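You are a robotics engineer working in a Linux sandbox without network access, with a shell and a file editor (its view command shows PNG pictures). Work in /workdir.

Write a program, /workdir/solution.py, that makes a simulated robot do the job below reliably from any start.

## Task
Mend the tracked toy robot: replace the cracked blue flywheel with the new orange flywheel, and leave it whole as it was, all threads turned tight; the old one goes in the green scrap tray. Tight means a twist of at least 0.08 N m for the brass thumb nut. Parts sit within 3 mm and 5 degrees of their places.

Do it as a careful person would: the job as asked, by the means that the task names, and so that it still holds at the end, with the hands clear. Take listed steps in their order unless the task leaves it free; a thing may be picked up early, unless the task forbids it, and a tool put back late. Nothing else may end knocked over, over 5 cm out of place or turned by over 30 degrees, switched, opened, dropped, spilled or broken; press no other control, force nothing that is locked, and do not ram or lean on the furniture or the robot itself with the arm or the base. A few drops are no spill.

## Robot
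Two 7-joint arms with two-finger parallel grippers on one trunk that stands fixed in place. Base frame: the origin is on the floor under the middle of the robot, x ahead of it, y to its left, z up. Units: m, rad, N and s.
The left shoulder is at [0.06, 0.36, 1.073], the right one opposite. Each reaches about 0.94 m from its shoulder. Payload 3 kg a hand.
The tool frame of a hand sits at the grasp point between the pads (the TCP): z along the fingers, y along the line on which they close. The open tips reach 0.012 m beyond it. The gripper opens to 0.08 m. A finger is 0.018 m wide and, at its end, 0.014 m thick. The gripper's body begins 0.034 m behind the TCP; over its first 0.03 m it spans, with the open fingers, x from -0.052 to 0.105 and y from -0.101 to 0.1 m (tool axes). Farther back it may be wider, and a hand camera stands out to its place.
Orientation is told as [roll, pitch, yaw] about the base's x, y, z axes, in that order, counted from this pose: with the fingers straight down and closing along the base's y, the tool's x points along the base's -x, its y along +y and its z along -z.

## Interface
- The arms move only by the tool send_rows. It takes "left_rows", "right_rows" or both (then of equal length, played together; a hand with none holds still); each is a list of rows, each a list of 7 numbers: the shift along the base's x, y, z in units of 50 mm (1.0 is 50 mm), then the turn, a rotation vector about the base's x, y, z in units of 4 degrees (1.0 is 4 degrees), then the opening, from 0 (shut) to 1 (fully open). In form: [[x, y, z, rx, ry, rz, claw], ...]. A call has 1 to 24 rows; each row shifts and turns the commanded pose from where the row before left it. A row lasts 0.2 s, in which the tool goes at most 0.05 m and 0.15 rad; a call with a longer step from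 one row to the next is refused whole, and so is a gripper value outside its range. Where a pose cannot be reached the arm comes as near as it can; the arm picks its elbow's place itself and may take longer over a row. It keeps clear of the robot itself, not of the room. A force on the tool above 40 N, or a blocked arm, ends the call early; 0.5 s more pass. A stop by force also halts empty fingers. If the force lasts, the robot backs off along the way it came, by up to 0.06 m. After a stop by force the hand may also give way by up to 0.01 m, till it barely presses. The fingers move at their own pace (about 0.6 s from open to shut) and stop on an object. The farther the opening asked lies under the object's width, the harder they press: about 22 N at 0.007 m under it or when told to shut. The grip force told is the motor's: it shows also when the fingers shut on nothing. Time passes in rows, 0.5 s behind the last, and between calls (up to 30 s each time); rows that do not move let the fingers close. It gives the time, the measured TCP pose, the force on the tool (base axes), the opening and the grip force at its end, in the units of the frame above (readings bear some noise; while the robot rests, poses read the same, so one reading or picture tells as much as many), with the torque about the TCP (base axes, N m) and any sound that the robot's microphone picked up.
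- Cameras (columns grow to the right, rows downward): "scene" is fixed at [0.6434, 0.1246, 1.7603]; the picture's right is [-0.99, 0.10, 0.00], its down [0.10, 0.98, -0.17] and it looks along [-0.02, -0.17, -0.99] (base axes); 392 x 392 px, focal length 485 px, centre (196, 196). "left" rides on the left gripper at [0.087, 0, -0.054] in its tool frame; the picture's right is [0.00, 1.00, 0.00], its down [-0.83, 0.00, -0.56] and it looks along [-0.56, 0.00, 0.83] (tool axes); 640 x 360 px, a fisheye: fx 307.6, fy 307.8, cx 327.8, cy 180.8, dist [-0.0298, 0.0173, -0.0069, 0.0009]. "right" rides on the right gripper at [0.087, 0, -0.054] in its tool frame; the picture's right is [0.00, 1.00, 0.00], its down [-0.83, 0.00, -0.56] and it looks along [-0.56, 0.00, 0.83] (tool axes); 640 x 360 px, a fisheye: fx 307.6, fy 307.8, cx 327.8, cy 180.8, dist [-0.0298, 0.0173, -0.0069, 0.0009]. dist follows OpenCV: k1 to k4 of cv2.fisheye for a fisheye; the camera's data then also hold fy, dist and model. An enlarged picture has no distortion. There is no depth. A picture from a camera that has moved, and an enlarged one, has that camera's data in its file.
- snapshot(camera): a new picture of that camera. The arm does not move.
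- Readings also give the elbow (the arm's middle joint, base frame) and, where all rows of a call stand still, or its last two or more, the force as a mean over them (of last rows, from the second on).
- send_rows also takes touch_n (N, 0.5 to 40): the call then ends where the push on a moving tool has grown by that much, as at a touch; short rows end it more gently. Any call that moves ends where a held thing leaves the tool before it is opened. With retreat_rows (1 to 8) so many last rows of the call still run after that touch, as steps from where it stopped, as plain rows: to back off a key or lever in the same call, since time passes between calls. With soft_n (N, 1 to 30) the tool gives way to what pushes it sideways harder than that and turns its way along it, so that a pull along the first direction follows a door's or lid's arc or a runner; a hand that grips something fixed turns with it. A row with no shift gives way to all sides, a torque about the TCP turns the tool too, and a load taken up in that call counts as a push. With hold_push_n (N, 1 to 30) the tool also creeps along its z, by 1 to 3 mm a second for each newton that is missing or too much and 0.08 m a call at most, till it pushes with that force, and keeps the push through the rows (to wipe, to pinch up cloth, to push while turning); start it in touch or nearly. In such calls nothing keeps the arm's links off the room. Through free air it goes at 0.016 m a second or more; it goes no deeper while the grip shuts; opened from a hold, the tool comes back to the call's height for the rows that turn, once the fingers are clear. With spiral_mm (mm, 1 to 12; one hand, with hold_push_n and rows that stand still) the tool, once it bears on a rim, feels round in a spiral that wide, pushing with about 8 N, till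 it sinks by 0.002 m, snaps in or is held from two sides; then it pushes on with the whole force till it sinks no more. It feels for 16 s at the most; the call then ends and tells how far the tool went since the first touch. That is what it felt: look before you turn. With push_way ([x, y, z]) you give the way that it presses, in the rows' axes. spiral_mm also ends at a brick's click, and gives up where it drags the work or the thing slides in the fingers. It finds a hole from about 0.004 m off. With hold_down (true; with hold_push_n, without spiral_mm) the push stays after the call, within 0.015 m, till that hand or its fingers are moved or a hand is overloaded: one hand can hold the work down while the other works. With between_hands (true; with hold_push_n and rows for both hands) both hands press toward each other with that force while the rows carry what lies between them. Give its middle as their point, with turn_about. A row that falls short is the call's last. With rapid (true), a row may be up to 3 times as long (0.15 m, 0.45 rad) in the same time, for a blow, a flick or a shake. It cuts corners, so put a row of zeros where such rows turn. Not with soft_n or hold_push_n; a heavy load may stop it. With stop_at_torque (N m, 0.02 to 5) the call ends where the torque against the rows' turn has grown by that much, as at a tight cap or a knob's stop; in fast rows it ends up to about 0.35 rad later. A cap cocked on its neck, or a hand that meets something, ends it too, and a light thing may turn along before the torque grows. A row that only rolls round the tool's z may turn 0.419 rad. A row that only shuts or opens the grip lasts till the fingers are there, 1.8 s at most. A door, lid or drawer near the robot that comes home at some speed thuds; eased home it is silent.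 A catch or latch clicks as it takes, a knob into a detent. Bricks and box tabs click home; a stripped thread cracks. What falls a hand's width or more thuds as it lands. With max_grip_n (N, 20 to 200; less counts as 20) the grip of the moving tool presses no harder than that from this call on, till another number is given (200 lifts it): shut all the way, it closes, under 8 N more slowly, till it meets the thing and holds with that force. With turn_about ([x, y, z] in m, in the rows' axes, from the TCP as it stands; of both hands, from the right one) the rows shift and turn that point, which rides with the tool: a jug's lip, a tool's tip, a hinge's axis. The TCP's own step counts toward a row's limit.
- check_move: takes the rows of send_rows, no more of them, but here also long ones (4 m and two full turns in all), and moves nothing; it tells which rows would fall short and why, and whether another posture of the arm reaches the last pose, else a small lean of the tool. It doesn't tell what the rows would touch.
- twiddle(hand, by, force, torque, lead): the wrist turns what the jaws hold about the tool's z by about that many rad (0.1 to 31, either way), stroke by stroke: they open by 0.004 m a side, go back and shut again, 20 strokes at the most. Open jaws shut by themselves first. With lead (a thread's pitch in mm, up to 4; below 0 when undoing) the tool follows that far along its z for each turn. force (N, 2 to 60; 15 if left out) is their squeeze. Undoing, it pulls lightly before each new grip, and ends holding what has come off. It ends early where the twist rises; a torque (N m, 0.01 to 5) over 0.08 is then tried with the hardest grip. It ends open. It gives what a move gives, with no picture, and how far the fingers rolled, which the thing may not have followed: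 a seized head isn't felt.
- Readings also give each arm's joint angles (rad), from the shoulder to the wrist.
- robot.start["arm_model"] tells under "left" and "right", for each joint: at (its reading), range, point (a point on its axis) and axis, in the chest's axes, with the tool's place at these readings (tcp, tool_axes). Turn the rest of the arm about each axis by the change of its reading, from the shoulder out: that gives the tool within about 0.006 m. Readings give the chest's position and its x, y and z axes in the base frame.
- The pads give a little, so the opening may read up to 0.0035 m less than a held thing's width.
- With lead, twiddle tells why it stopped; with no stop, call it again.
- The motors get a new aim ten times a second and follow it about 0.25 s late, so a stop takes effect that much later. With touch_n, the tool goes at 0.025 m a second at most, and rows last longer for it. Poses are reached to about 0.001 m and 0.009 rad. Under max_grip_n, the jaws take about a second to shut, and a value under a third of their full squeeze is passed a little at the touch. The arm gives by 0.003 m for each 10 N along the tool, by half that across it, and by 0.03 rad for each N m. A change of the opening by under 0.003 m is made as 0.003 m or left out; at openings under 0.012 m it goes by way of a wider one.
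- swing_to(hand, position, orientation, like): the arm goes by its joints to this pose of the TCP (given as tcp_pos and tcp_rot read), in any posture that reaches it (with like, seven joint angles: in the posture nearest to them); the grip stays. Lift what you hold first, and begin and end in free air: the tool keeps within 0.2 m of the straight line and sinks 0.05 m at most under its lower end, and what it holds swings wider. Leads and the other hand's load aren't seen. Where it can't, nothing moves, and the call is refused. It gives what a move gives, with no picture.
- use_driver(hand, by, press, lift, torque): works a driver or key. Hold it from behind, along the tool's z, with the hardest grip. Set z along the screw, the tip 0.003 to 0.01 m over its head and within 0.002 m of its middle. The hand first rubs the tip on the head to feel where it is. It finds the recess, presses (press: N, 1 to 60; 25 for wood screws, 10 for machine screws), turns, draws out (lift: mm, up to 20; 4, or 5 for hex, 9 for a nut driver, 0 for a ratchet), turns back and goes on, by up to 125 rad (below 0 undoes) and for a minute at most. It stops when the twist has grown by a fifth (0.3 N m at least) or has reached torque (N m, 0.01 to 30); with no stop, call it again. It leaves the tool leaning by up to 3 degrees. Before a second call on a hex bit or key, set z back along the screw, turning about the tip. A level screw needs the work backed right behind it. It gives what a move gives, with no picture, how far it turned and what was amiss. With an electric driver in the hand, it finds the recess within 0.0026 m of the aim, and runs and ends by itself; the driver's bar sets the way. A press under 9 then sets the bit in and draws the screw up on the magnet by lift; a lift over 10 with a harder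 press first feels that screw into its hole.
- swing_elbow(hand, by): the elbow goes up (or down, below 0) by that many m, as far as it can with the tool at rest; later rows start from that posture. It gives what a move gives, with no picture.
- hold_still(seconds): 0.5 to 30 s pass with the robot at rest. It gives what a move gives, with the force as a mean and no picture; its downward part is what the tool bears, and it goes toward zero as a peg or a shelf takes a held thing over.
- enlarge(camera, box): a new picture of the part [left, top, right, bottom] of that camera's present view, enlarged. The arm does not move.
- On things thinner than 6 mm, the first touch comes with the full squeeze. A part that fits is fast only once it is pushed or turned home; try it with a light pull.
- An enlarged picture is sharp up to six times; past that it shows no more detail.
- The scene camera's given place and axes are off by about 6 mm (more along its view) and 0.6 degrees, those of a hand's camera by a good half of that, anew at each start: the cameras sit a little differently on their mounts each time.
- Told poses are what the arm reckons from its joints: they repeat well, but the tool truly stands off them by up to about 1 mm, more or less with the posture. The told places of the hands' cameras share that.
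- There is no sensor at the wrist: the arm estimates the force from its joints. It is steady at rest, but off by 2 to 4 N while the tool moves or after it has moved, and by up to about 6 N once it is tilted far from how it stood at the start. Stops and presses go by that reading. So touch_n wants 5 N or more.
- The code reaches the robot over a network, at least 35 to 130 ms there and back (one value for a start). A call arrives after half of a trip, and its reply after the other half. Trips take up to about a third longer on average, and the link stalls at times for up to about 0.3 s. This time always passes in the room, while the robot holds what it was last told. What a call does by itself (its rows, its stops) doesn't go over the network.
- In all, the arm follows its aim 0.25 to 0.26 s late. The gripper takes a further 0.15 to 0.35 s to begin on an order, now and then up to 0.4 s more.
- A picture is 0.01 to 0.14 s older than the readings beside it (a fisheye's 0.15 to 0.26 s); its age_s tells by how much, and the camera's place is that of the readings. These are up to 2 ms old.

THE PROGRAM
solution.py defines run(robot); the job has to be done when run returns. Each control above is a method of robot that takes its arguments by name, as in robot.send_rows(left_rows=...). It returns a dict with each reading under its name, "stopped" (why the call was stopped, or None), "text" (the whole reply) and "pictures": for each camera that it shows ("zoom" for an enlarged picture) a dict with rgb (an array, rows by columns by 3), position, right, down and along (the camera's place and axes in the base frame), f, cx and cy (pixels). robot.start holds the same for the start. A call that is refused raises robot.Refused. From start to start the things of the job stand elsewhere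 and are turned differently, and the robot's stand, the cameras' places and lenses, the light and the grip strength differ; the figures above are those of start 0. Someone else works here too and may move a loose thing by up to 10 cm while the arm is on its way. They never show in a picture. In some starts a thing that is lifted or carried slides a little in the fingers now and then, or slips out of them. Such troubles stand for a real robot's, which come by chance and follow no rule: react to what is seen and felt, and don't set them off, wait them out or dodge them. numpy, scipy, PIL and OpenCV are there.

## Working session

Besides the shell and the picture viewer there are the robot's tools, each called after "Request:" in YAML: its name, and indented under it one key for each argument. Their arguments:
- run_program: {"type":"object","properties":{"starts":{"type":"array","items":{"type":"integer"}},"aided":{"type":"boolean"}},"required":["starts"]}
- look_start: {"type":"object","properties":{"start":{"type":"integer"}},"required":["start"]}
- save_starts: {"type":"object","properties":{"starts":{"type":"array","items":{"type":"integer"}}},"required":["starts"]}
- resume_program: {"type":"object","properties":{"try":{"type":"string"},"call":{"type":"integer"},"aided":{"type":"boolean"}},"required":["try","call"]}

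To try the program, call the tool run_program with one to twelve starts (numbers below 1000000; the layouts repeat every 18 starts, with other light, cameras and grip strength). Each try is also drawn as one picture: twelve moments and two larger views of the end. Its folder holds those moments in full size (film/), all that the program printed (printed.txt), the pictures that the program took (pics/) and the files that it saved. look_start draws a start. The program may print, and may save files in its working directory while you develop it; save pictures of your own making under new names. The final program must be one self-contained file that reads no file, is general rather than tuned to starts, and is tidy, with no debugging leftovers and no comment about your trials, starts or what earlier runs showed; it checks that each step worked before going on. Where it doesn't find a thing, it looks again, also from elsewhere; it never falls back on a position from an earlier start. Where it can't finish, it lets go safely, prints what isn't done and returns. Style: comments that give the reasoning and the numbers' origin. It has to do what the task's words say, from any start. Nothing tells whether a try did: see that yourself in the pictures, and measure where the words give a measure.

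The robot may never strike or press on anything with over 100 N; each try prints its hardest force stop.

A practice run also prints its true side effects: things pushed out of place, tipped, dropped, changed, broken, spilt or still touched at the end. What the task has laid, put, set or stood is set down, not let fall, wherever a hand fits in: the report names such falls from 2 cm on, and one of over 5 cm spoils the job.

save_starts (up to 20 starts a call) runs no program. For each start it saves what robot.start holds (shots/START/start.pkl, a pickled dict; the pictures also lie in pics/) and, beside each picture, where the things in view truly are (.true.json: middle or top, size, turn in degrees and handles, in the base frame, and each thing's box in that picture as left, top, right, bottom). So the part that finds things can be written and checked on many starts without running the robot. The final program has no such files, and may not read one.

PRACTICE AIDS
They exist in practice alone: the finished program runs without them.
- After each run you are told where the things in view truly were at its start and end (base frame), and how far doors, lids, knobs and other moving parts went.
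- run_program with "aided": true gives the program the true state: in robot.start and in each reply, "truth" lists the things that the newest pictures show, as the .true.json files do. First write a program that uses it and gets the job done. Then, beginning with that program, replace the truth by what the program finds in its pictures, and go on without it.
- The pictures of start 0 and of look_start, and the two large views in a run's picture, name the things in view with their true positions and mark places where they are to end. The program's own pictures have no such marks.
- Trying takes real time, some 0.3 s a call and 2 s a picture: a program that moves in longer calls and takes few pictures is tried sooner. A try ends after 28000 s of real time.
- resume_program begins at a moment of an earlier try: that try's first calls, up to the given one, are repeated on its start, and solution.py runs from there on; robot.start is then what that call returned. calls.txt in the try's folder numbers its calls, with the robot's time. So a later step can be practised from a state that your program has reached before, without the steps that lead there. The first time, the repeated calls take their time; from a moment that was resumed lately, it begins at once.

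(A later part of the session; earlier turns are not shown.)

View /workdir/dev/t.png

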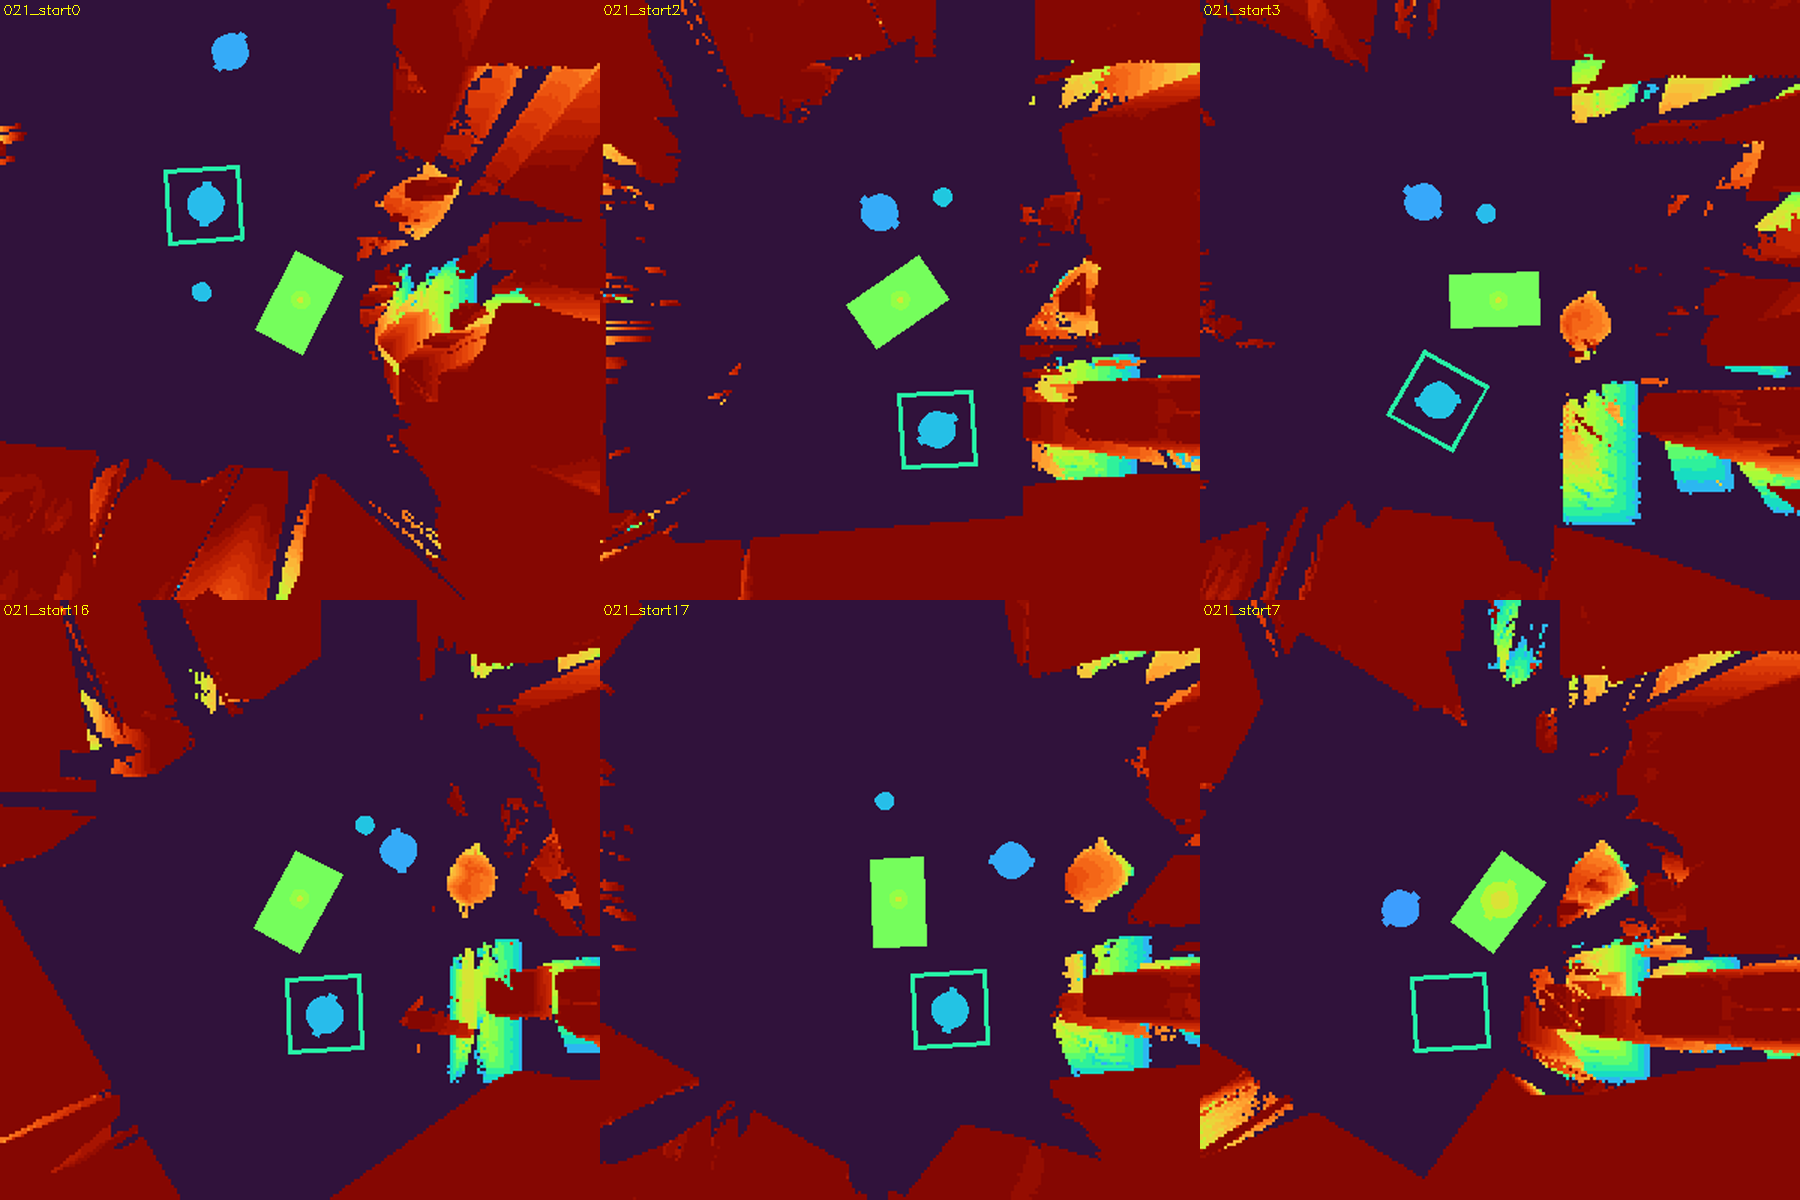

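```bash
cd /workdir && ls && wc -l src/* dev/* && cat src/a_head.py src/b_vision.py
```

```text
dev
pics
runs
shots
solution.py
src
start0
    101 src/a_head.py
    367 src/b_vision.py
    185 src/c_hand.py
    113 src/d_map.py
    293 src/e_job.py
    478 src/f_steps.py
    269 dev/aided.py
      2 dev/build.sh
      9 dev/data.py
     13 dev/e1.py
     16 dev/e2.py
     21 dev/e3.py
     16 dev/e4.py
     18 dev/e5.py
     30 dev/e6.py
     15 dev/ev.py
     26 dev/fixes.pkl
     46 dev/lib0.py
     40 dev/lib1.py
     18 dev/mont.py
     11 dev/reach.py
   6422 dev/scenes0.png
   6541 dev/scenes1.png
   3294 dev/t.png
     20 dev/t1.py
   2466 dev/t2.png
     32 dev/t2.py
     28 dev/t3.py
     17 dev/t4.py
     31 dev/t5.py
     27 dev/t6.py
     12 dev/tile.py
     83 dev/tracing.py
    146 dev/vis.py
     10 dev/x.py
    255 dev/xbase.py
  21471 total
"""Mend the tracked toy robot: swap its cracked flywheel for the new one.

The thumb nut is unscrewed and set aside, the old wheel goes into the scrap tray, the new wheel
goes on the stud, and the nut is screwed back on and tightened.

Everything is located by laying an edge model of it over enlarged pictures: glare can wash the
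colour out of a part, but not its outline. Every step starts from a fresh look and ends with a
check, so a part that was moved or has slipped is looked for again and the step is repeated.
"""
from collections import Counter, namedtuple
from contextlib import suppress
from functools import lru_cache, partial
from itertools import chain, product

import cv2
import numpy as np
from scipy.ndimage import label, maximum_filter1d
from scipy.optimize import least_squares
from scipy.spatial.transform import Rotation

MM = 0.001
TURN = 2 * np.pi
UP = np.array([0.0, 0.0, 1.0])

# Sizes of the things, measured in calibrated pictures of them. A part's frame lies in the middle
# of its top face (a wheel's x along its lugs), the toy's at the tip of its stud (x toward the
# nose), the tray's in the middle of its foot.
NAME = {"nut": "thumb nut", "old": "blue flywheel", "new": "orange flywheel",
        "toy": "toy robot", "tray": "scrap tray"}
RADIUS = {"nut": 12 * MM, "old": 24 * MM, "new": 24 * MM}
HEIGHT = {"nut": 14 * MM, "old": 10 * MM, "new": 10 * MM}
SPAN = {"nut": 12 * MM, "old": 29.5 * MM, "new": 29.5 * MM, "toy": 67 * MM, "tray": 68 * MM}
STUD_TIP = 67 * MM      # above the table
WHEEL_TOP = -11 * MM    # top of a seated wheel, from the stud's tip
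NUT_TOP = 3 * MM        # top of the tight nut, from the stud's tip
THREAD = 6 * MM         # the nut rises this far before it is free
LEAD = 1 * MM           # per turn
TRAY_FLOOR = 4 * MM
TRAY_RIM = 26 * MM


class Retry(Exception):
    """A step did not work out, but can be begun again."""


class Lost(Retry):
    """A step did not work out, and the things have to be looked for again first."""


def wrap(angle, period=TURN):
    return (angle + period / 2) % period - period / 2


def heading(angle):
    return np.stack([np.cos(angle), np.sin(angle), np.zeros_like(angle)], -1)


def rotation(vector):
    return Rotation.from_rotvec(vector).as_matrix()


def unit(vectors):
    return vectors / np.maximum(np.linalg.norm(vectors, axis=-1, keepdims=True), 1e-12)


def apart(a, b):
    """Horizontal distance."""
    return np.linalg.norm(np.asarray(a)[..., :2] - np.asarray(b)[..., :2], axis=-1)


class Pose:
    """A place and its axes (columns); `share` is how much of the model a picture bore out."""

    def __init__(self, at, axes=np.eye(3), share=0.0):
        self.at, self.axes, self.share = np.array(at, float), axes, share

    @property
    def yaw(self):
        return np.arctan2(self.axes[1, 0], self.axes[0, 0])

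    @property
    def tilt(self):
        return np.arccos(np.clip(self.axes[2, 2], -1, 1))

    def points(self, local):
        return self.at + np.asarray(local) @ self.axes.T

    def shifted(self, by):
        return Pose(self.at + by, self.axes)

    def carry(self, local):
        return Pose(self.points(local.at), self.axes @ local.axes)

    def relative(self, other):
        return Pose((other.at - self.at) @ self.axes, self.axes.T @ other.axes)


def upright(at, yaw=0.0):
    return Pose(at, rotation(yaw * UP))


# ---------------------------------------------------------------------------------------------
# Edge models. Each gives, for an eye in the thing's frame, the edges that can be seen from there
# as rows [point, tangent], in mm. Without `spun` they leave out what depends on the thing's yaw.

def ring(radius, z, count):
    angles = (np.arange(count) + 0.5) * TURN / count
    return np.hstack([radius * heading(angles) + z * UP, heading(angles + TURN / 4)])


def polyline(corners, count):
    corners = np.array(corners, float)
    sides = np.diff(corners, axis=0)
    along = (np.arange(count)[:, None] + 0.5) / count
    points = (corners[:-1, None] + along * sides[:, None]).reshape(-1, 3)
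    return np.hstack([points, np.repeat(unit(sides), count, 0)])


def flanks(eye, radius, low, high, count):
    """The two lines in which the eye sees the side of a cylinder end."""
    toward = np.arctan2(eye[1], eye[0])
    aside = np.arccos(min(1, radius / max(np.hypot(*eye[:2]), 1e-9)))
    return np.vstack([polyline([radius * heading(toward + side * aside) + z * UP for z in (low, high)], count)
                      for side in (1, -1)])


def unhidden(edges, eye, solids):
    """The edges that no cylinder (x of its axis, radius, low, high) hides from the eye."""
    points = edges[:, :3]
    rays = eye - points
    climb = np.where(abs(rays[:, 2]) < 1e-6, 1e-6, rays[:, 2])
    keep = np.ones(len(edges), bool)
    for x, radius, low, high in solids:
        enter, leave = np.sort([(low - points[:, 2]) / climb, (high - points[:, 2]) / climb], axis=0)
        enter = np.maximum(enter, 0)
        start = points[:, :2] - [x, 0]
        nearest = np.clip(-(start * rays[:, :2]).sum(1) / (rays[:, :2] ** 2).sum(1), enter, leave)
        keep &= (leave <= enter) | (np.linalg.norm(start + nearest[:, None] * rays[:, :2], axis=1) > radius)
    return edges[keep]


def wheel_edges(eye, spun, covers=()):
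    rims = np.vstack([ring(23.97, 0, 96), ring(23.97, -10, 64)])
    edges, solids = [ring(3.3, 0, 24)], [(0, 23.7, -9.9, -0.1), *covers]
    if spun:
        rims = rims[abs(rims[:, 1]) > 5.5]
        for end in (1, -1):
            edges += [polyline([(end * 24.2, y, 0), (end * 28.2, y, 0)], 5) for y in (-4.95, 4.95)]
            edges += [polyline([(end * 28.8, -4, z), (end * 28.8, 4, z)], 7) for z in (0, -10)]
            solids.append((end * 24, 4.6, -9.9, -0.1))
    return unhidden(np.vstack([rims, *edges]), eye, solids)


def nut_edges(eye, spun, covers=()):
    """A head with 24 teeth and a 0.6 mm chamfer, over a plain collar."""
    def rim(inset, z):
        if not spun:
            return ring(11.7 - inset, z, 48)
        k = np.arange(49)
        return polyline((np.where(k % 2, 11.42, 12) - inset)[:, None] * heading(k * TURN / 48) + z * UP, 2)

    def facing(edges, rise):
        normals = unit(edges[:, :3] * [1, 1, 0]) + rise * UP
        return edges[(normals * (eye - edges[:, :3])).sum(1) > 0]

    edges = [rim(0.6, 0) if eye[2] > 0 else facing(rim(0.6, 0), 1),
             rim(0, -8.4) if eye[2] < -8.4 else facing(rim(0, -8.4), 0),
             ring(3.28, 0, 32), ring(3.28, -14, 32), ring(6.5, -14, 32)]
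    if spun:
        edges.append(facing(rim(0, -0.6), 1))
    if abs(unit(eye)[2]) < 0.5:
        edges += [flanks(eye, 11.9, -8, -1, 8), flanks(eye, 6.5, -14, -8.4, 6)]
    return unhidden(np.vstack(edges), eye, [(0, 11.2, -8.3, -0.7), (0, 6.3, -13.9, -0.1), *covers])


def stud_edges(eye, spun, covers=()):
    """The stud, with the flat of its tip, and the two steps of the hub under it."""
    edges = np.vstack([ring(2, 0, 24), flanks(eye, 3, -20, -2, 30), ring(7.98, -21, 48),
                       flanks(eye, 7.98, -28, -22, 4), ring(11.9, -29.4, 32)])
    return unhidden(edges, eye, [(0, 2.9, -21, -1), (0, 7.8, -29.4, -21.1), *covers])


def toy_edges(eye, spun, covers=()):
    """The red parts, which tell the toy's heading: the nose wedge and the bricks at the rear."""
    ridge, lip = np.array([32, 0, -38.3]), np.array([62, 0, -63.1])
    side = np.array([0, 24, 0])
    wedge = [ridge - side, ridge + side]
    if (eye - ridge) @ np.cross(lip - ridge, side) > 0:
        wedge += [lip + side, lip - side, ridge - side]
    bricks = [(x, y, -29.5) for x, y in ((-47.8, -24), (-47.8, 24), (-31.9, 24), (-31.9, -24), (-47.8, -24))]
    return unhidden(np.vstack([polyline(wedge, 24), polyline(bricks, 18)]), eye, [(0, 12, -41, -29), *covers])


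def tray_edges(eye, spun, covers=()):
    """The outline: on each side the rim or the foot, whichever the eye sees farther out."""
    edges = []
    for k in range(4):
        out, side = heading(k * TURN / 4), heading((k + 1) * TURN / 4)
        z = 25 if eye @ out < 49.8 else 4
        edges.append(polyline([49.8 * out + z * UP + end * side for end in (-38, 38)], 40))
    return np.vstack(edges)


class Model:
    """An edge model, the period of its symmetry, and the cylinders that stand in front of it."""

    def __init__(self, edges, period, size, covers=()):
        self.edges, self.period, self.size, self.covers = edges, period, size, covers

    def covered(self, covers):
        return Model(self.edges, self.period, self.size, covers)

    def seen(self, pose, view, spun=True):
        edges = self.edges((view.eye - pose.at) @ pose.axes / MM, spun, self.covers)
        return pose.points(MM * edges[:, :3]), edges[:, 3:] @ pose.axes.T


WHEEL = Model(wheel_edges, TURN / 2, 24 * MM)
STUD = Model(stud_edges, 0, 12 * MM)
MODEL = {"old": WHEEL, "new": WHEEL, "nut": Model(nut_edges, TURN / 24, 12 * MM),
         "toy": Model(toy_edges, TURN, 50 * MM), "tray": Model(tray_edges, TURN / 4, 50 * MM)}


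# ---------------------------------------------------------------------------------------------
# Pictures

class View:
    """A picture and its camera. `fix` corrects the told camera: a shift and a turn in its own axes."""

    def __init__(self, picture, fix, blocked=None):
        self.picture, self.fix, self.rgb = picture, fix, picture["rgb"]
        told = np.array([picture["right"], picture["down"], picture["along"]], float)
        self.eye = np.array(picture["position"]) + fix[:3] @ told
        self.axes = rotation(fix[3:]).T @ told
        self.focal = np.array([picture["f"], picture.get("fy") or picture["f"]])
        self.centre = np.array([picture["cx"], picture["cy"]]) - 0.5    # to whole-numbered pixel middles
        self.dist = picture.get("dist")
        self.size = np.array(self.rgb.shape[1::-1])
        self.blocked = np.zeros(self.rgb.shape[:2], np.uint8) if blocked is None else blocked
        self.fields = {}

    def project(self, points):
        local = (points - self.eye) @ self.axes.T
        if self.dist is None:
            return local[..., :2] / np.maximum(local[..., 2:], 1e-4) * self.focal + self.centre
        angle = np.arctan2(np.linalg.norm(local[..., :2], axis=-1, keepdims=True), local[..., 2:])
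        bent = angle * np.polyval([*self.dist[::-1], 1], np.minimum(angle, 1.3) ** 2)
        return unit(local[..., :2]) * bent * self.focal + self.centre

    def pixels_per_metre(self, point):
        return self.focal[0] / np.linalg.norm(point - self.eye)

    def sample(self, image, pixels):
        index = np.clip(pixels + 0.5, 0, self.size - 1).astype(int)
        return image[index[..., 1], index[..., 0]]

    def shows(self, pixels):
        return ((pixels > 2) & (pixels < self.size - 3)).all(-1) & (self.sample(self.blocked, pixels) == 0)

    def block(self, corners):
        """Leave out what a convex body with these corners covers."""
        outline = np.clip(self.project(corners), -5000, 5000).astype(np.int32)
        cv2.fillConvexPoly(self.blocked, cv2.convexHull(outline), 1)

    def edge_normals(self, points, tangents):
        pixels = self.project(points)
        along = unit(self.project(points + 0.1 * MM * tangents) - pixels)
        return pixels, np.stack([-along[..., 1], along[..., 0]], -1)

    def tints(self):
        """Log red/green, log green/blue and log brightness, each counted from the picture's median.
        The table fills most of any picture, so this takes out the light and the colour cast."""
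        logs = np.log(self.rgb.astype(np.float32) + 8)
        tints = np.dstack([logs[..., 0] - logs[..., 1], logs[..., 1] - logs[..., 2], logs.mean(2)])
        return tints - np.median(tints[(self.rgb.max(2) > 35) & (self.blocked == 0)], axis=0)

    def green(self):
        """The same view with only the tray's colour left, so that only its outline makes edges."""
        red, green, blue = np.moveaxis(cv2.GaussianBlur(self.rgb, (0, 0), 1).astype(np.float32) + 8, 2, 0)
        mask = 200 * ((green > 1.12 * red) & (green > 1.1 * blue)).astype(np.uint8)
        return View({**self.picture, "rgb": np.dstack([mask] * 3)}, self.fix, self.blocked)

    def field(self, slack):
        slack = max(1, round(slack))
        if slack not in self.fields:
            self.fields[slack] = direction_field(self.rgb, slack)
        return self.fields[slack]


def direction_field(rgb, slack):
    """The edge direction at each pixel as (cos, sin) of twice its angle, spread over `slack` pixels.
    Contrast above the grain (about 5 grey levels) counts fully, so faint and strong edges weigh alike."""
    blur = max(0.8, 0.35 * slack)
    image = cv2.GaussianBlur(rgb.astype(np.float32), (0, 0), blur)
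    gx, gy = (cv2.Sobel(image, -1, *order, scale=1 / 8) for order in ((1, 0), (0, 1)))
    xx, yy, xy = (gx * gx).sum(2), (gy * gy).sum(2), (gx * gy).sum(2)
    field = np.dstack([xx - yy, 2 * xy]) / (xx + yy + (5 / blur) ** 2)[..., None]
    return cv2.GaussianBlur(field, (0, 0), 0.3 * slack)


def agreement(view, points, tangents, slack):
    """How well the picture's edges run along the model's (1 at best), within `slack` metres."""
    pixels, normals = view.edge_normals(points, tangents)
    field = view.sample(view.field(slack * view.pixels_per_metre(points.reshape(-1, 3).mean(0))), pixels)
    nx, ny = normals[..., 0], normals[..., 1]
    shown = view.shows(pixels)
    total = (shown * (field[..., 0] * (nx * nx - ny * ny) + field[..., 1] * 2 * nx * ny)).sum(-1)
    return total / np.maximum(shown.sum(-1), 0.7 * shown.shape[-1])


def best_shift(view, model, guess, reach, depth, step, spun=False):
    """Try every place within `reach` across the line of sight and `depth` along it."""
    sight = guess.at - view.eye
    across = unit(np.cross(sight, view.axes[1]))
    steps = np.arange(-round(reach / step), round(reach / step) + 1) * step
    # One step in depth changes the thing's apparent size by one step across.
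    stride = np.linalg.norm(sight) * step / model.size
    depths = np.arange(-round(depth / stride), round(depth / stride) + 1) * stride
    grid = np.array([(a, b, d) for a in steps for b in steps for d in depths if np.hypot(a, b) < reach + step])
    shifts = grid @ [across, unit(np.cross(sight, across)), unit(sight)]
    points, tangents = model.seen(guess, view, spun)
    scores = agreement(view, points[::2] + shifts[:, None], tangents[::2], step)
    return Pose(guess.at + shifts[scores.argmax()], guess.axes, scores.max())


def best_spin(view, model, guess, reach):
    """Try the turns about the thing's axis, in steps that move its rim by a fraction of its features."""
    step = min(model.period / 12, 1 * MM / model.size)
    angles = np.arange(-min(reach, model.period / 2), min(reach, model.period / 2), step)
    poses = [Pose(guess.at, guess.axes @ rotation(angle * UP)) for angle in angles]
    return max(poses, key=lambda pose: agreement(view, *model.seen(pose, view), step * model.size))


def nearest_edges(image, pixels, normals, reach):
    """Along each normal, the offset (to a fraction of a pixel) and the weight of the likeliest edge."""
    offsets = np.arange(-reach - 1, reach + 1.01, 0.5)
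    lines = (pixels[:, None] + offsets[:, None] * normals[:, None]).astype(np.float32)
    profile = cv2.remap(image, lines[..., 0], lines[..., 1], cv2.INTER_CUBIC, borderMode=cv2.BORDER_REPLICATE)
    slope = np.linalg.norm(profile[:, 2:] - profile[:, :-2], axis=2)
    before, here, after, offsets = slope[:, :-2], slope[:, 1:-1], slope[:, 2:], offsets[2:-2]
    peaks = (here >= before) & (here > after)
    best = np.arange(len(pixels)), (peaks * np.sqrt(here) * np.exp(-0.5 * (offsets / reach) ** 2)).argmax(1)
    before, here, after = before[best], here[best], after[best]
    fraction = np.clip((before - after) / np.minimum(before - 2 * here + after, -1e-6), -2, 2) / 4
    return offsets[best[1]] + fraction, peaks[best] * here ** 2 / (here ** 2 + 9)


def refine(view, model, guess, give, reaches, spun=True):
    """Pull the model onto the edges, looking for them within each of `reaches` (mm) in turn.
    `give` is how far the guess may be off: three shifts and three turns, in base axes."""
    image = cv2.GaussianBlur(view.rgb.astype(np.float32), (0, 0), 1)
    per_mm = view.pixels_per_metre(guess.at) * MM
    stiffness = np.array(give, float) ** -2
    change, pose = np.zeros(6), guess

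    def changed(by):
        return Pose(guess.at + by[:3], rotation(by[3:]) @ guess.axes)

    for reach in np.maximum(1.5, per_mm * np.array(reaches)):
        points, tangents = model.seen(pose, view, spun)
        pixels, normals = view.edge_normals(points, tangents)
        shown = view.shows(pixels)
        if shown.sum() < 20:
            return Pose(guess.at, guess.axes)
        pixels, normals, local = pixels[shown], normals[shown], (points[shown] - pose.at) @ pose.axes
        offsets, weights = nearest_edges(image, pixels, normals, reach)

        def misses(by):
            return ((view.project(changed(by).points(local)) - pixels) * normals).sum(1) - offsets

        for _ in range(4):
            miss = misses(change)
            slopes = np.array([misses(change + 1e-6 * axis) - miss for axis in np.eye(6)]) / 1e-6
            trust = weights / (1 + (miss / (0.3 * reach)) ** 2) ** 2 / (0.6 * reach) ** 2
            change = change - np.linalg.solve((slopes * trust) @ slopes.T + np.diag(stiffness),
                                              (slopes * trust) @ miss + stiffness * change)
        pose = changed(change)
    met = abs(misses(change)) < max(0.8, 0.008 * model.size / MM * per_mm)
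    pose.share = (weights * met).sum() / max(len(met), 0.5 * len(points))
    return pose


def fit(view, model, guess, reach, depth, spin=TURN, lean=0.05):
    """The pose of a round thing near the guess. Its tilt may differ from the guess's by about `lean`."""
    step = max(model.size / 24, reach / 22)
    pose = best_shift(view, model, guess, reach, depth, step)
    loose = [max(5 * MM, depth / 2)] * 3 + [lean, lean]
    pose = refine(view, model, pose, loose + [0.001], (1.4 * step / MM, 0.7 * step / MM), spun=False)
    if model.period:
        pose = best_spin(view, model, pose, spin)
    reaches = np.array([1, 0.6, 0.4, 0.3, 0.3]) * (0.8 if model.size > 20 * MM else 0.5)
    return refine(view, model, pose, loose + [0.2 if model.period else 0.001], reaches)


def fit_flat(view, model, guess, reach, spin):
    """The pose of the toy or the tray, which stand level at a known height."""
    step = max(1.5 * MM, reach / 8)
    turns = np.arange(-round(spin * model.size / step), round(spin * model.size / step) + 1) * step / model.size
    pose = max((best_shift(view, model, upright(guess.at, guess.yaw + turn), reach, 0, step, True)
                for turn in turns), key=lambda found: found.share)
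    # Back along the line of sight to the known height.
    pose.at = view.eye + (pose.at - view.eye) * (guess.at[2] - view.eye[2]) / (pose.at[2] - view.eye[2])
    give = [max(reach, 0.3 * MM)] * 2 + [0.5 * MM, 0.001, 0.001, 0.2]
    return refine(view, model, pose, give, (1.5 * step / MM, 2, 1.2, 1))


def colour_fits(view, kind, pose):
    """Whether a part has its colour. Side and bore are included: they keep it when the top glares."""
    body = np.vstack([ring(share * RADIUS[kind], -drop * HEIGHT[kind], 24)[:, :3]
                      for share, drop in ((0.08, 0), (0.7, 0), (0.9, 0), (0.97, 0.3), (0.97, 0.5))])
    pixels = view.project(pose.points(body))
    red, green, blue = view.sample(view.rgb, pixels[view.shows(pixels)]).astype(float).T + 8
    cool = (blue > 1.12 * red).sum()
    if kind == "old":
        return cool > 0.1 * len(body)
    return cool < 0.1 * len(body) and (red > 1.3 * blue).sum() > 0.1 * len(body)


def candidates(view, kind, level, count):
    """The likeliest places of a thing in a wide picture, from a plan of it drawn at that level."""
    cell = 1.5 * MM
    plan = np.stack(np.broadcast_arrays(np.arange(0.3, 1.2, cell), np.arange(-0.6, 0.7, cell)[:, None], level), -1)
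    pixels = view.project(plan).astype(np.float32)
    shown = cv2.erode(view.shows(pixels).astype(np.uint8), np.ones((3, 3))).astype(np.float32)

    def drawn(image):
        return cv2.remap(image, pixels[..., 0], pixels[..., 1], cv2.INTER_LINEAR, borderMode=cv2.BORDER_REPLICATE)

    def mean_over(image, mask):
        return cv2.filter2D(image * shown, -1, (mask / abs(mask).sum()).astype(np.float32))

    redness, warmth, light = np.moveaxis(drawn(view.tints()), 2, 0)
    side = np.arange(-round(1.2 * SPAN[kind] / cell), round(1.2 * SPAN[kind] / cell) + 1) * cell / MM
    x, y = np.meshgrid(side, side)
    if kind in RADIUS:
        # A round outline, with more of the part's colour inside it than round it. The orange top
        # can be as pale as the table, but is then brighter.
        colour = np.clip({"old": -(redness + warmth) / 0.6, "nut": warmth / 0.6,
                          "new": np.minimum(redness / 0.15 + 1, redness / 0.5 + light / 0.5)}[kind], 0, 1)
        away, angle = np.hypot(x, y) * MM / RADIUS[kind], 2 * np.arctan2(y, x)
        outline = np.exp(-0.5 * ((away - 1) * RADIUS[kind] / cell) ** 2)
        field = direction_field(drawn(view.rgb), 1)
        scores = (mean_over(field[..., 0], outline * np.cos(angle)) + mean_over(field[..., 1], outline * np.sin(angle))
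                  + mean_over(colour, (away > 0.5) & (away < 0.9)) - mean_over(colour, (away > 1.2) & (away < 1.45)))
        yaws = np.zeros_like(scores)
    else:
        colour = np.clip(redness / 0.5 - 0.6 if kind == "toy" else np.minimum(-redness / 0.2 - 1, warmth / 0.1), 0, 1)
        turns, sheets = np.arange(0, MODEL[kind].period, TURN / 36), []
        for turn in turns:
            u, v = x * np.cos(turn) + y * np.sin(turn), y * np.cos(turn) - x * np.sin(turn)
            if kind == "toy":
                patches = (abs(v) < 24) & ((abs(u - 47) < 15) | (abs(u + 40) < 8))
                rest = (abs(v) < 36) & (abs(u - 7) < 66) & ~patches & (np.hypot(u, v) > 34)
            else:
                edge = np.maximum(abs(u), abs(v))
                patches, rest = (edge > 35) & (edge < 49), (edge > 53) & (edge < 62)
            sheets.append(mean_over(colour, patches) - mean_over(colour, rest))
        scores, yaws = np.max(sheets, 0), turns[np.argmax(sheets, 0)]
    found = []
    for _ in range(count):
        best = np.unravel_index(scores.argmax(), scores.shape)
        if scores[best] < 0.25:
            break
        found.append(upright(plan[best], yaws[best]))
        scores[apart(plan, plan[best]) < SPAN[kind]] = 0
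    return found
```

```bash
cd /workdir && cat src/c_hand.py src/d_map.py
```

```text
# ---------------------------------------------------------------------------------------------
# Cameras and hands

FINGERS_DOWN = np.diag([-1.0, 1.0, -1.0])   # the tool's axes at zero roll, pitch and yaw
TIP = 12 * MM           # the fingertips, beyond the TCP
PAD = 9 * MM            # half a finger's width
TOUCH = 8               # N; twice the error of the force reading while the arm moves


def tool_axes(angles):
    return Rotation.from_euler("xyz", angles).as_matrix() @ FINGERS_DOWN


def box(xs, ys, zs):
    return np.array([(x, y, z) for x in xs for y in ys for z in zs], float)


def finger(side, gap):
    """Points round one finger in the tool frame: the pad, and the shank that widens toward the palm."""
    section = ((0, TIP), (7 * MM, TIP), (14 * MM, TIP), (14 * MM, -5 * MM), (0, -10 * MM), (24 * MM, -22 * MM))
    return np.array([(x, side * (gap / 2 + y), z) for x in (-PAD, 0, PAD) for y, z in section])


# The underside of the gripper's body: the rail that the fingers run on, and the camera's bracket across it.
PALM = np.vstack([box(np.linspace(-0.03, 0.03, 7), np.linspace(-0.101, 0.101, 21), [-0.034]),
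                  box(np.linspace(-0.052, 0.105, 17), np.linspace(-0.025, 0.025, 6), [-0.034])])


class Camera:
    """Takes pictures, and keeps the correction of the place that the camera is told to have."""

    def __init__(self, robot, name):
        self.robot, self.name = robot, name
        self.first = robot.start["pictures"][name]
        self.fix = np.zeros(6)

    def told(self):
        return self.first

    def view(self, picture):
        return View(picture, self.fix)

    def wide(self):
        return self.view(self.robot.snapshot(camera=self.name)["pictures"][self.name])

    def close(self, point, half):
        """An enlarged picture of what lies within `half` of the point, or None if that is out of view."""
        now = View(self.told(), self.fix)
        middle = now.project(point)
        if not now.shows(middle):
            return None
        # More than a sixfold enlargement shows no more detail.
        half = np.clip(half * now.pixels_per_metre(point), now.size[0] / 12, now.size[1] / 2 - 1)
        middle = np.clip(middle, half, now.size - half)
        corners = [int(value) for value in (*(middle - half), *(middle + half))]
        return self.view(self.robot.enlarge(camera=self.name, box=corners)["pictures"]["zoom"])


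class Hand(Camera):
    """An arm with its camera. `aim` is the commanded x, y, z, roll, pitch, yaw and opening."""

    def __init__(self, robot, name):
        super().__init__(robot, name)
        self.reply = robot.start
        self.side = 1 if name == "left" else -1
        chest = Pose(robot.start["chest position"], np.array(robot.start["chest axes"]).T)
        self.shoulder = chest.points([0.06, 0.36 * self.side, 0])
        self.home = chest.points([0.40, 0.42 * self.side, 0.03])    # clear of the table and the other arm
        camera_axes = np.array([self.first["right"], self.first["down"], self.first["along"]]).T
        self.mount = self.pose.relative(Pose(self.first["position"], camera_axes))
        self.aim = np.array([*self.read("tcp_pos"), *self.read("tcp_rot"), self.read("finger_gap")])
        self.calibrated = self.parked = False
        self.load = None    # the kind of part in the fingers
        self.held = None    # its pose in the tool frame
        self.width = None   # its width between the pads

    def read(self, what):
        return np.array(self.reply[f"{self.name}_{what}"], float)

    @property
    def pose(self):
        return Pose(self.read("tcp_pos"), tool_axes(self.read("tcp_rot")))

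    def told(self):
        camera = self.pose.carry(self.mount)
        return {**self.first, "position": camera.at, **dict(zip(("right", "down", "along"), camera.axes.T))}

    def view(self, picture):
        view = super().view(picture)
        for side in (1, -1):
            view.block(self.pose.points(finger(side, self.read("finger_gap"))))
        return view

    def outline(self, gap):
        return np.vstack([finger(1, gap), finger(-1, gap), PALM])

    def yaw_range(self, point):
        """What the last joint's range leaves of the yaw, with 0.2 rad in hand at both ends."""
        bearing = np.arctan2(*(point - self.shoulder)[1::-1])
        return np.sort(bearing + self.side * np.array([-3.45, 1.75]))

    def spare_reach(self, at, axes):
        """From the arm model: the wrist lies 0.207 m behind the TCP and 0.088 m aside, toward the
        shoulder, and can be 0.719 m from the shoulder at the most."""
        along = axes[..., 2]
        wrist = at - 0.207 * along - self.shoulder
        ahead = (wrist * along).sum(-1)
        return 0.719 - np.hypot(ahead, np.linalg.norm(wrist - ahead[..., None] * along, axis=-1) - 0.088)

    def within_reach(self, at, angles):
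        """The place, drawn toward the shoulder if the arm is too short for it."""
        while self.spare_reach(at, tool_axes(angles)) < 5 * MM and apart(at, self.shoulder) > 0.3:
            at = at + 2 * MM * unit((self.shoulder - at) * [1, 1, 0])
        return at

    def follow(self, waypoints, step=40 * MM, **stops):
        """Go through these aims in rows of at most `step`. False if the move ended early."""
        aims, self.parked = [self.aim], False
        for goal in np.array(waypoints, float):
            change = goal - aims[-1]
            # A row may turn 0.15 rad, or 0.419 rad if it only rolls round the tool's z.
            only_rolls = not change[:5].any() and not goal[3:5].any()
            count = max(np.linalg.norm(change[:3]) / step, abs(change[3:6]).sum() / (0.4 if only_rolls else 0.14))
            leg = np.linspace(aims[-1], goal, max(1, int(np.ceil(count))) + 1)[1:]
            leg[:, 6] = goal[6]
            aims += list(leg)
        for first in range(0, len(aims) - 1, 24):
            part = np.array(aims[first:first + 25])
            turns = Rotation.from_euler("xyz", part[:, 3:6])
            rows = np.hstack([np.diff(part[:, :3], axis=0) / 0.05,
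                              (turns[1:] * turns[:-1].inv()).as_rotvec(degrees=True) / 4,
                              np.clip(part[1:, 6:] / 0.08, 0, 1)])
            self.reply = self.robot.send_rows(**{f"{self.name}_rows": rows.tolist()}, **stops)
            self.aim = part[-1].copy()
            if self.reply["stopped"] or np.linalg.norm(self.pose.at - self.aim[:3]) > 15 * MM:
                angles = self.read("tcp_rot")
                nearest = part[np.linalg.norm(part[:, :3] - self.pose.at, axis=1).argmin(), 5]
                angles[2] = nearest + wrap(angles[2] - nearest)
                self.aim = np.array([*self.pose.at, *angles, self.aim[6]])
                return False
        return True

    def changed(self, at=None, angles=None, gap=None):
        aim = self.aim.copy()
        for index, value in ((slice(0, 3), at), (slice(3, 6), angles), (6, gap)):
            if value is not None:
                aim[index] = value
        return aim

    def move(self, at=None, angles=None, gap=None, **options):
        return self.follow([self.changed(at, angles, gap)], **options)

    def rise(self, by, **options):
        return self.move(self.aim[:3] + by * UP, **options)

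    def settle(self, at, angles):
        """Go there and take out the error of up to 1 mm with which a pose is reached."""
        self.follow([self.changed(at, angles)] * 2, step=10 * MM)
        for _ in range(4):
            error = at - self.pose.at
            if np.linalg.norm(error[:2]) < 0.3 * MM or np.linalg.norm(error) > 5 * MM:
                break
            self.follow([self.changed(self.aim[:3] + error)] * 2)

    def grips(self, width):
        """The pads give, so the opening may read 3.5 mm under the width."""
        return -5 * MM < self.read("finger_gap") - width < 2.5 * MM


def grip_on(depth, pitch=0.0):
    """The pose, in the tool frame, of a level part whose top is `depth` above the pads' lowest corner.
    The more the hand leans, the nearer to that corner the part is taken, so that enough pad is on it."""
    axes = tool_axes([0, pitch, 0]).T
    aside = -0.01 * pitch
    below_top = depth - (PAD - abs(aside)) * abs(np.sin(pitch))
    return Pose([aside, 0, TIP] + below_top * axes[:, 2], axes)


def levelling(held, top, yaw):
    """The hand's places and angles at which a part held like this is level, with its top at `top`."""
    x, y, z = FINGERS_DOWN @ held.axes[:, 2]
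    angles = np.stack(np.broadcast_arrays(np.arctan2(y, z), -np.arcsin(x), yaw), -1)
    return top - tool_axes(angles) @ held.at, angles


# ---------------------------------------------------------------------------------------------
# What is in the way

def solids(kind, pose):
    """The corners of convex bodies that enclose a thing."""
    def drum(radius, low, high):
        return np.vstack([ring(radius, z, 16)[:, :3] for z in (low, high)])

    if kind == "toy":
        bodies = [box((-54, 63), (-35, 35), (-67, -27)), drum(12, -30, -21), drum(3, -21, 0)]
    elif kind == "tray":
        bodies = [box((-50, 50), (46, 50), (0, 26)) @ rotation(k * TURN / 4 * UP) for k in range(4)]
    elif kind == "nut":
        bodies = [drum(12, -14, 0)]
    else:
        bodies = [drum(24, -10, 0), box((-29, 29), (-5, 5), (-10, 0))]
    return [pose.points(MM * body) for body in bodies]


class Clutter:
    """The space over the table that no picture has shown to be empty: other people's things, and
    what lies hidden behind them. A line of sight that ends on bare table is empty all the way."""

    CELL, LAYER, SIDE = 4 * MM, 8 * MM, 0.8

    def __init__(self, middle):
        self.corner = middle[:2] - self.SIDE / 2
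        across = np.arange(self.CELL / 2, self.SIDE, self.CELL)
        grid = np.meshgrid(across + self.corner[0], across + self.corner[1], np.arange(1, 25) * self.LAYER)
        self.cells = np.stack(grid, -1).reshape(-1, 3)      # z is counted from the table

    def carve(self, view, where, table):
        # The table's colour is taken from all round the toy. Shadow and glare change its
        # brightness and wash it out a little; the floor beyond its edge is much the same colour.
        tints = cv2.GaussianBlur(view.tints(), (0, 0), 1)
        pixels = view.project(np.vstack([ring(radius, 0, 60)[:, :3] for radius in (0.08, 0.1, 0.12)])
                              + [*where["toy"].at[:2], table])
        pixels = pixels[view.shows(pixels)]
        if len(pixels) < 30:
            return
        redness, warmth, light = np.moveaxis(tints - np.median(view.sample(tints, pixels), axis=0), 2, 0)
        bare = (abs(redness) < 0.17) & (warmth > -0.17) & (warmth < 0.22) & (light > -1) & (light < 0.5)
        # The things of the job are accounted for by their own shapes, wherever they are by then.
        known = View(view.picture, view.fix)
        for kind, pose in where.items():
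            corners = np.vstack(solids(kind, pose))
            known.block(corners + 7 * MM * unit(corners - corners.mean(0)))
        bare = cv2.erode(((bare | (known.blocked > 0)) & (view.rgb.max(2) > 0)).astype(np.uint8), np.ones((3, 3)))
        bare[cv2.dilate(view.blocked, np.ones((25, 25))) > 0] = 0
        pixels = view.project(self.cells + table * UP)
        self.cells = self.cells[~(view.shows(pixels) & (view.sample(bare, pixels) > 0))]


class Terrain:
    """The height of everything on the table, cell by cell."""

    CELL = 2 * MM
    MARGINS = np.array([3, 6, 10, 16, 24]) * MM

    def __init__(self, clutter, where, table):
        self.corner, self.table, self.grown = clutter.corner, table, {}
        coarse = np.zeros((round(clutter.SIDE / clutter.CELL),) * 2, np.float32)
        column, row = ((clutter.cells[:, :2] - self.corner) / clutter.CELL).astype(int).T
        np.maximum.at(coarse, (row, column), clutter.cells[:, 2] + clutter.LAYER / 2)
        self.heights = np.kron(coarse, np.ones((round(clutter.CELL / self.CELL),) * 2, np.float32))
        for kind, pose in where.items():
            for corners in solids(kind, pose):
                body = np.zeros_like(self.heights)
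                outline = cv2.convexHull(((corners[:, :2] - self.corner) / self.CELL).astype(np.int32))
                cv2.fillConvexPoly(body, outline, float(corners[:, 2].max() - table))
                self.heights = np.maximum(self.heights, body)

    def top(self, points, margin):
        """The height that clears everything within `margin` of each point. Heights are known better
        than outlines, so 0.6 of the margin is kept above things, and none above the bare table."""
        if margin not in self.grown:
            size = 2 * int(np.ceil(margin / self.CELL)) + 1
            grown = cv2.dilate(self.heights, cv2.getStructuringElement(cv2.MORPH_ELLIPSE, (size, size)))
            self.grown[margin] = self.table + grown + 0.6 * margin * (grown > 0)
        index = np.clip((points[..., :2] - self.corner) / self.CELL, 0, len(self.heights) - 1).astype(int)
        return self.grown[margin][index[..., 1], index[..., 0]]

    def shortfall(self, outline, at, axes, margin):
        """For each pose, how far the outline has to rise to be clear."""
        points = at[..., None, :] + outline @ np.swapaxes(axes, -1, -2)
        return (self.top(points, margin) - points[..., 2]).max(-1)

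    def room(self, outline, at, axes):
        """For each pose, how many of the margins it keeps; 0 if it may collide."""
        return sum(self.shortfall(outline, at, axes, margin) <= 0 for margin in self.MARGINS)


@lru_cache(maxsize=4)
def terrain_of(clutter, cells_left, things, table):
    return Terrain(clutter, dict(things), table)


STEPS = np.radians(np.arange(-450, 451, 5))     # the yaws that are tried, from wherever they are counted


def rate(hand, held, top, yaws, gap, terrain):
    """How good each yaw of the hand is for taking or leaving a part there; -inf where it is unfit."""
    at, angles = levelling(held, top, yaws)
    axes = tool_axes(angles)
    low, high = hand.yaw_range(top)
    spare = np.minimum(hand.spare_reach(at, axes), hand.spare_reach(at + 0.06 * UP, axes))
    usable = (spare > 4 * MM) & (yaws >= low) & (yaws <= high)
    room = np.zeros(len(yaws))
    room[usable] = terrain.room(hand.outline(gap), at[usable], axes[usable])
    score = np.log(np.maximum(room, 1)) + 10 * np.minimum(spare, 0.04) - 0.02 * abs(yaws - (low + high) / 2)
    return np.where(room > 0, score, -np.inf)
```

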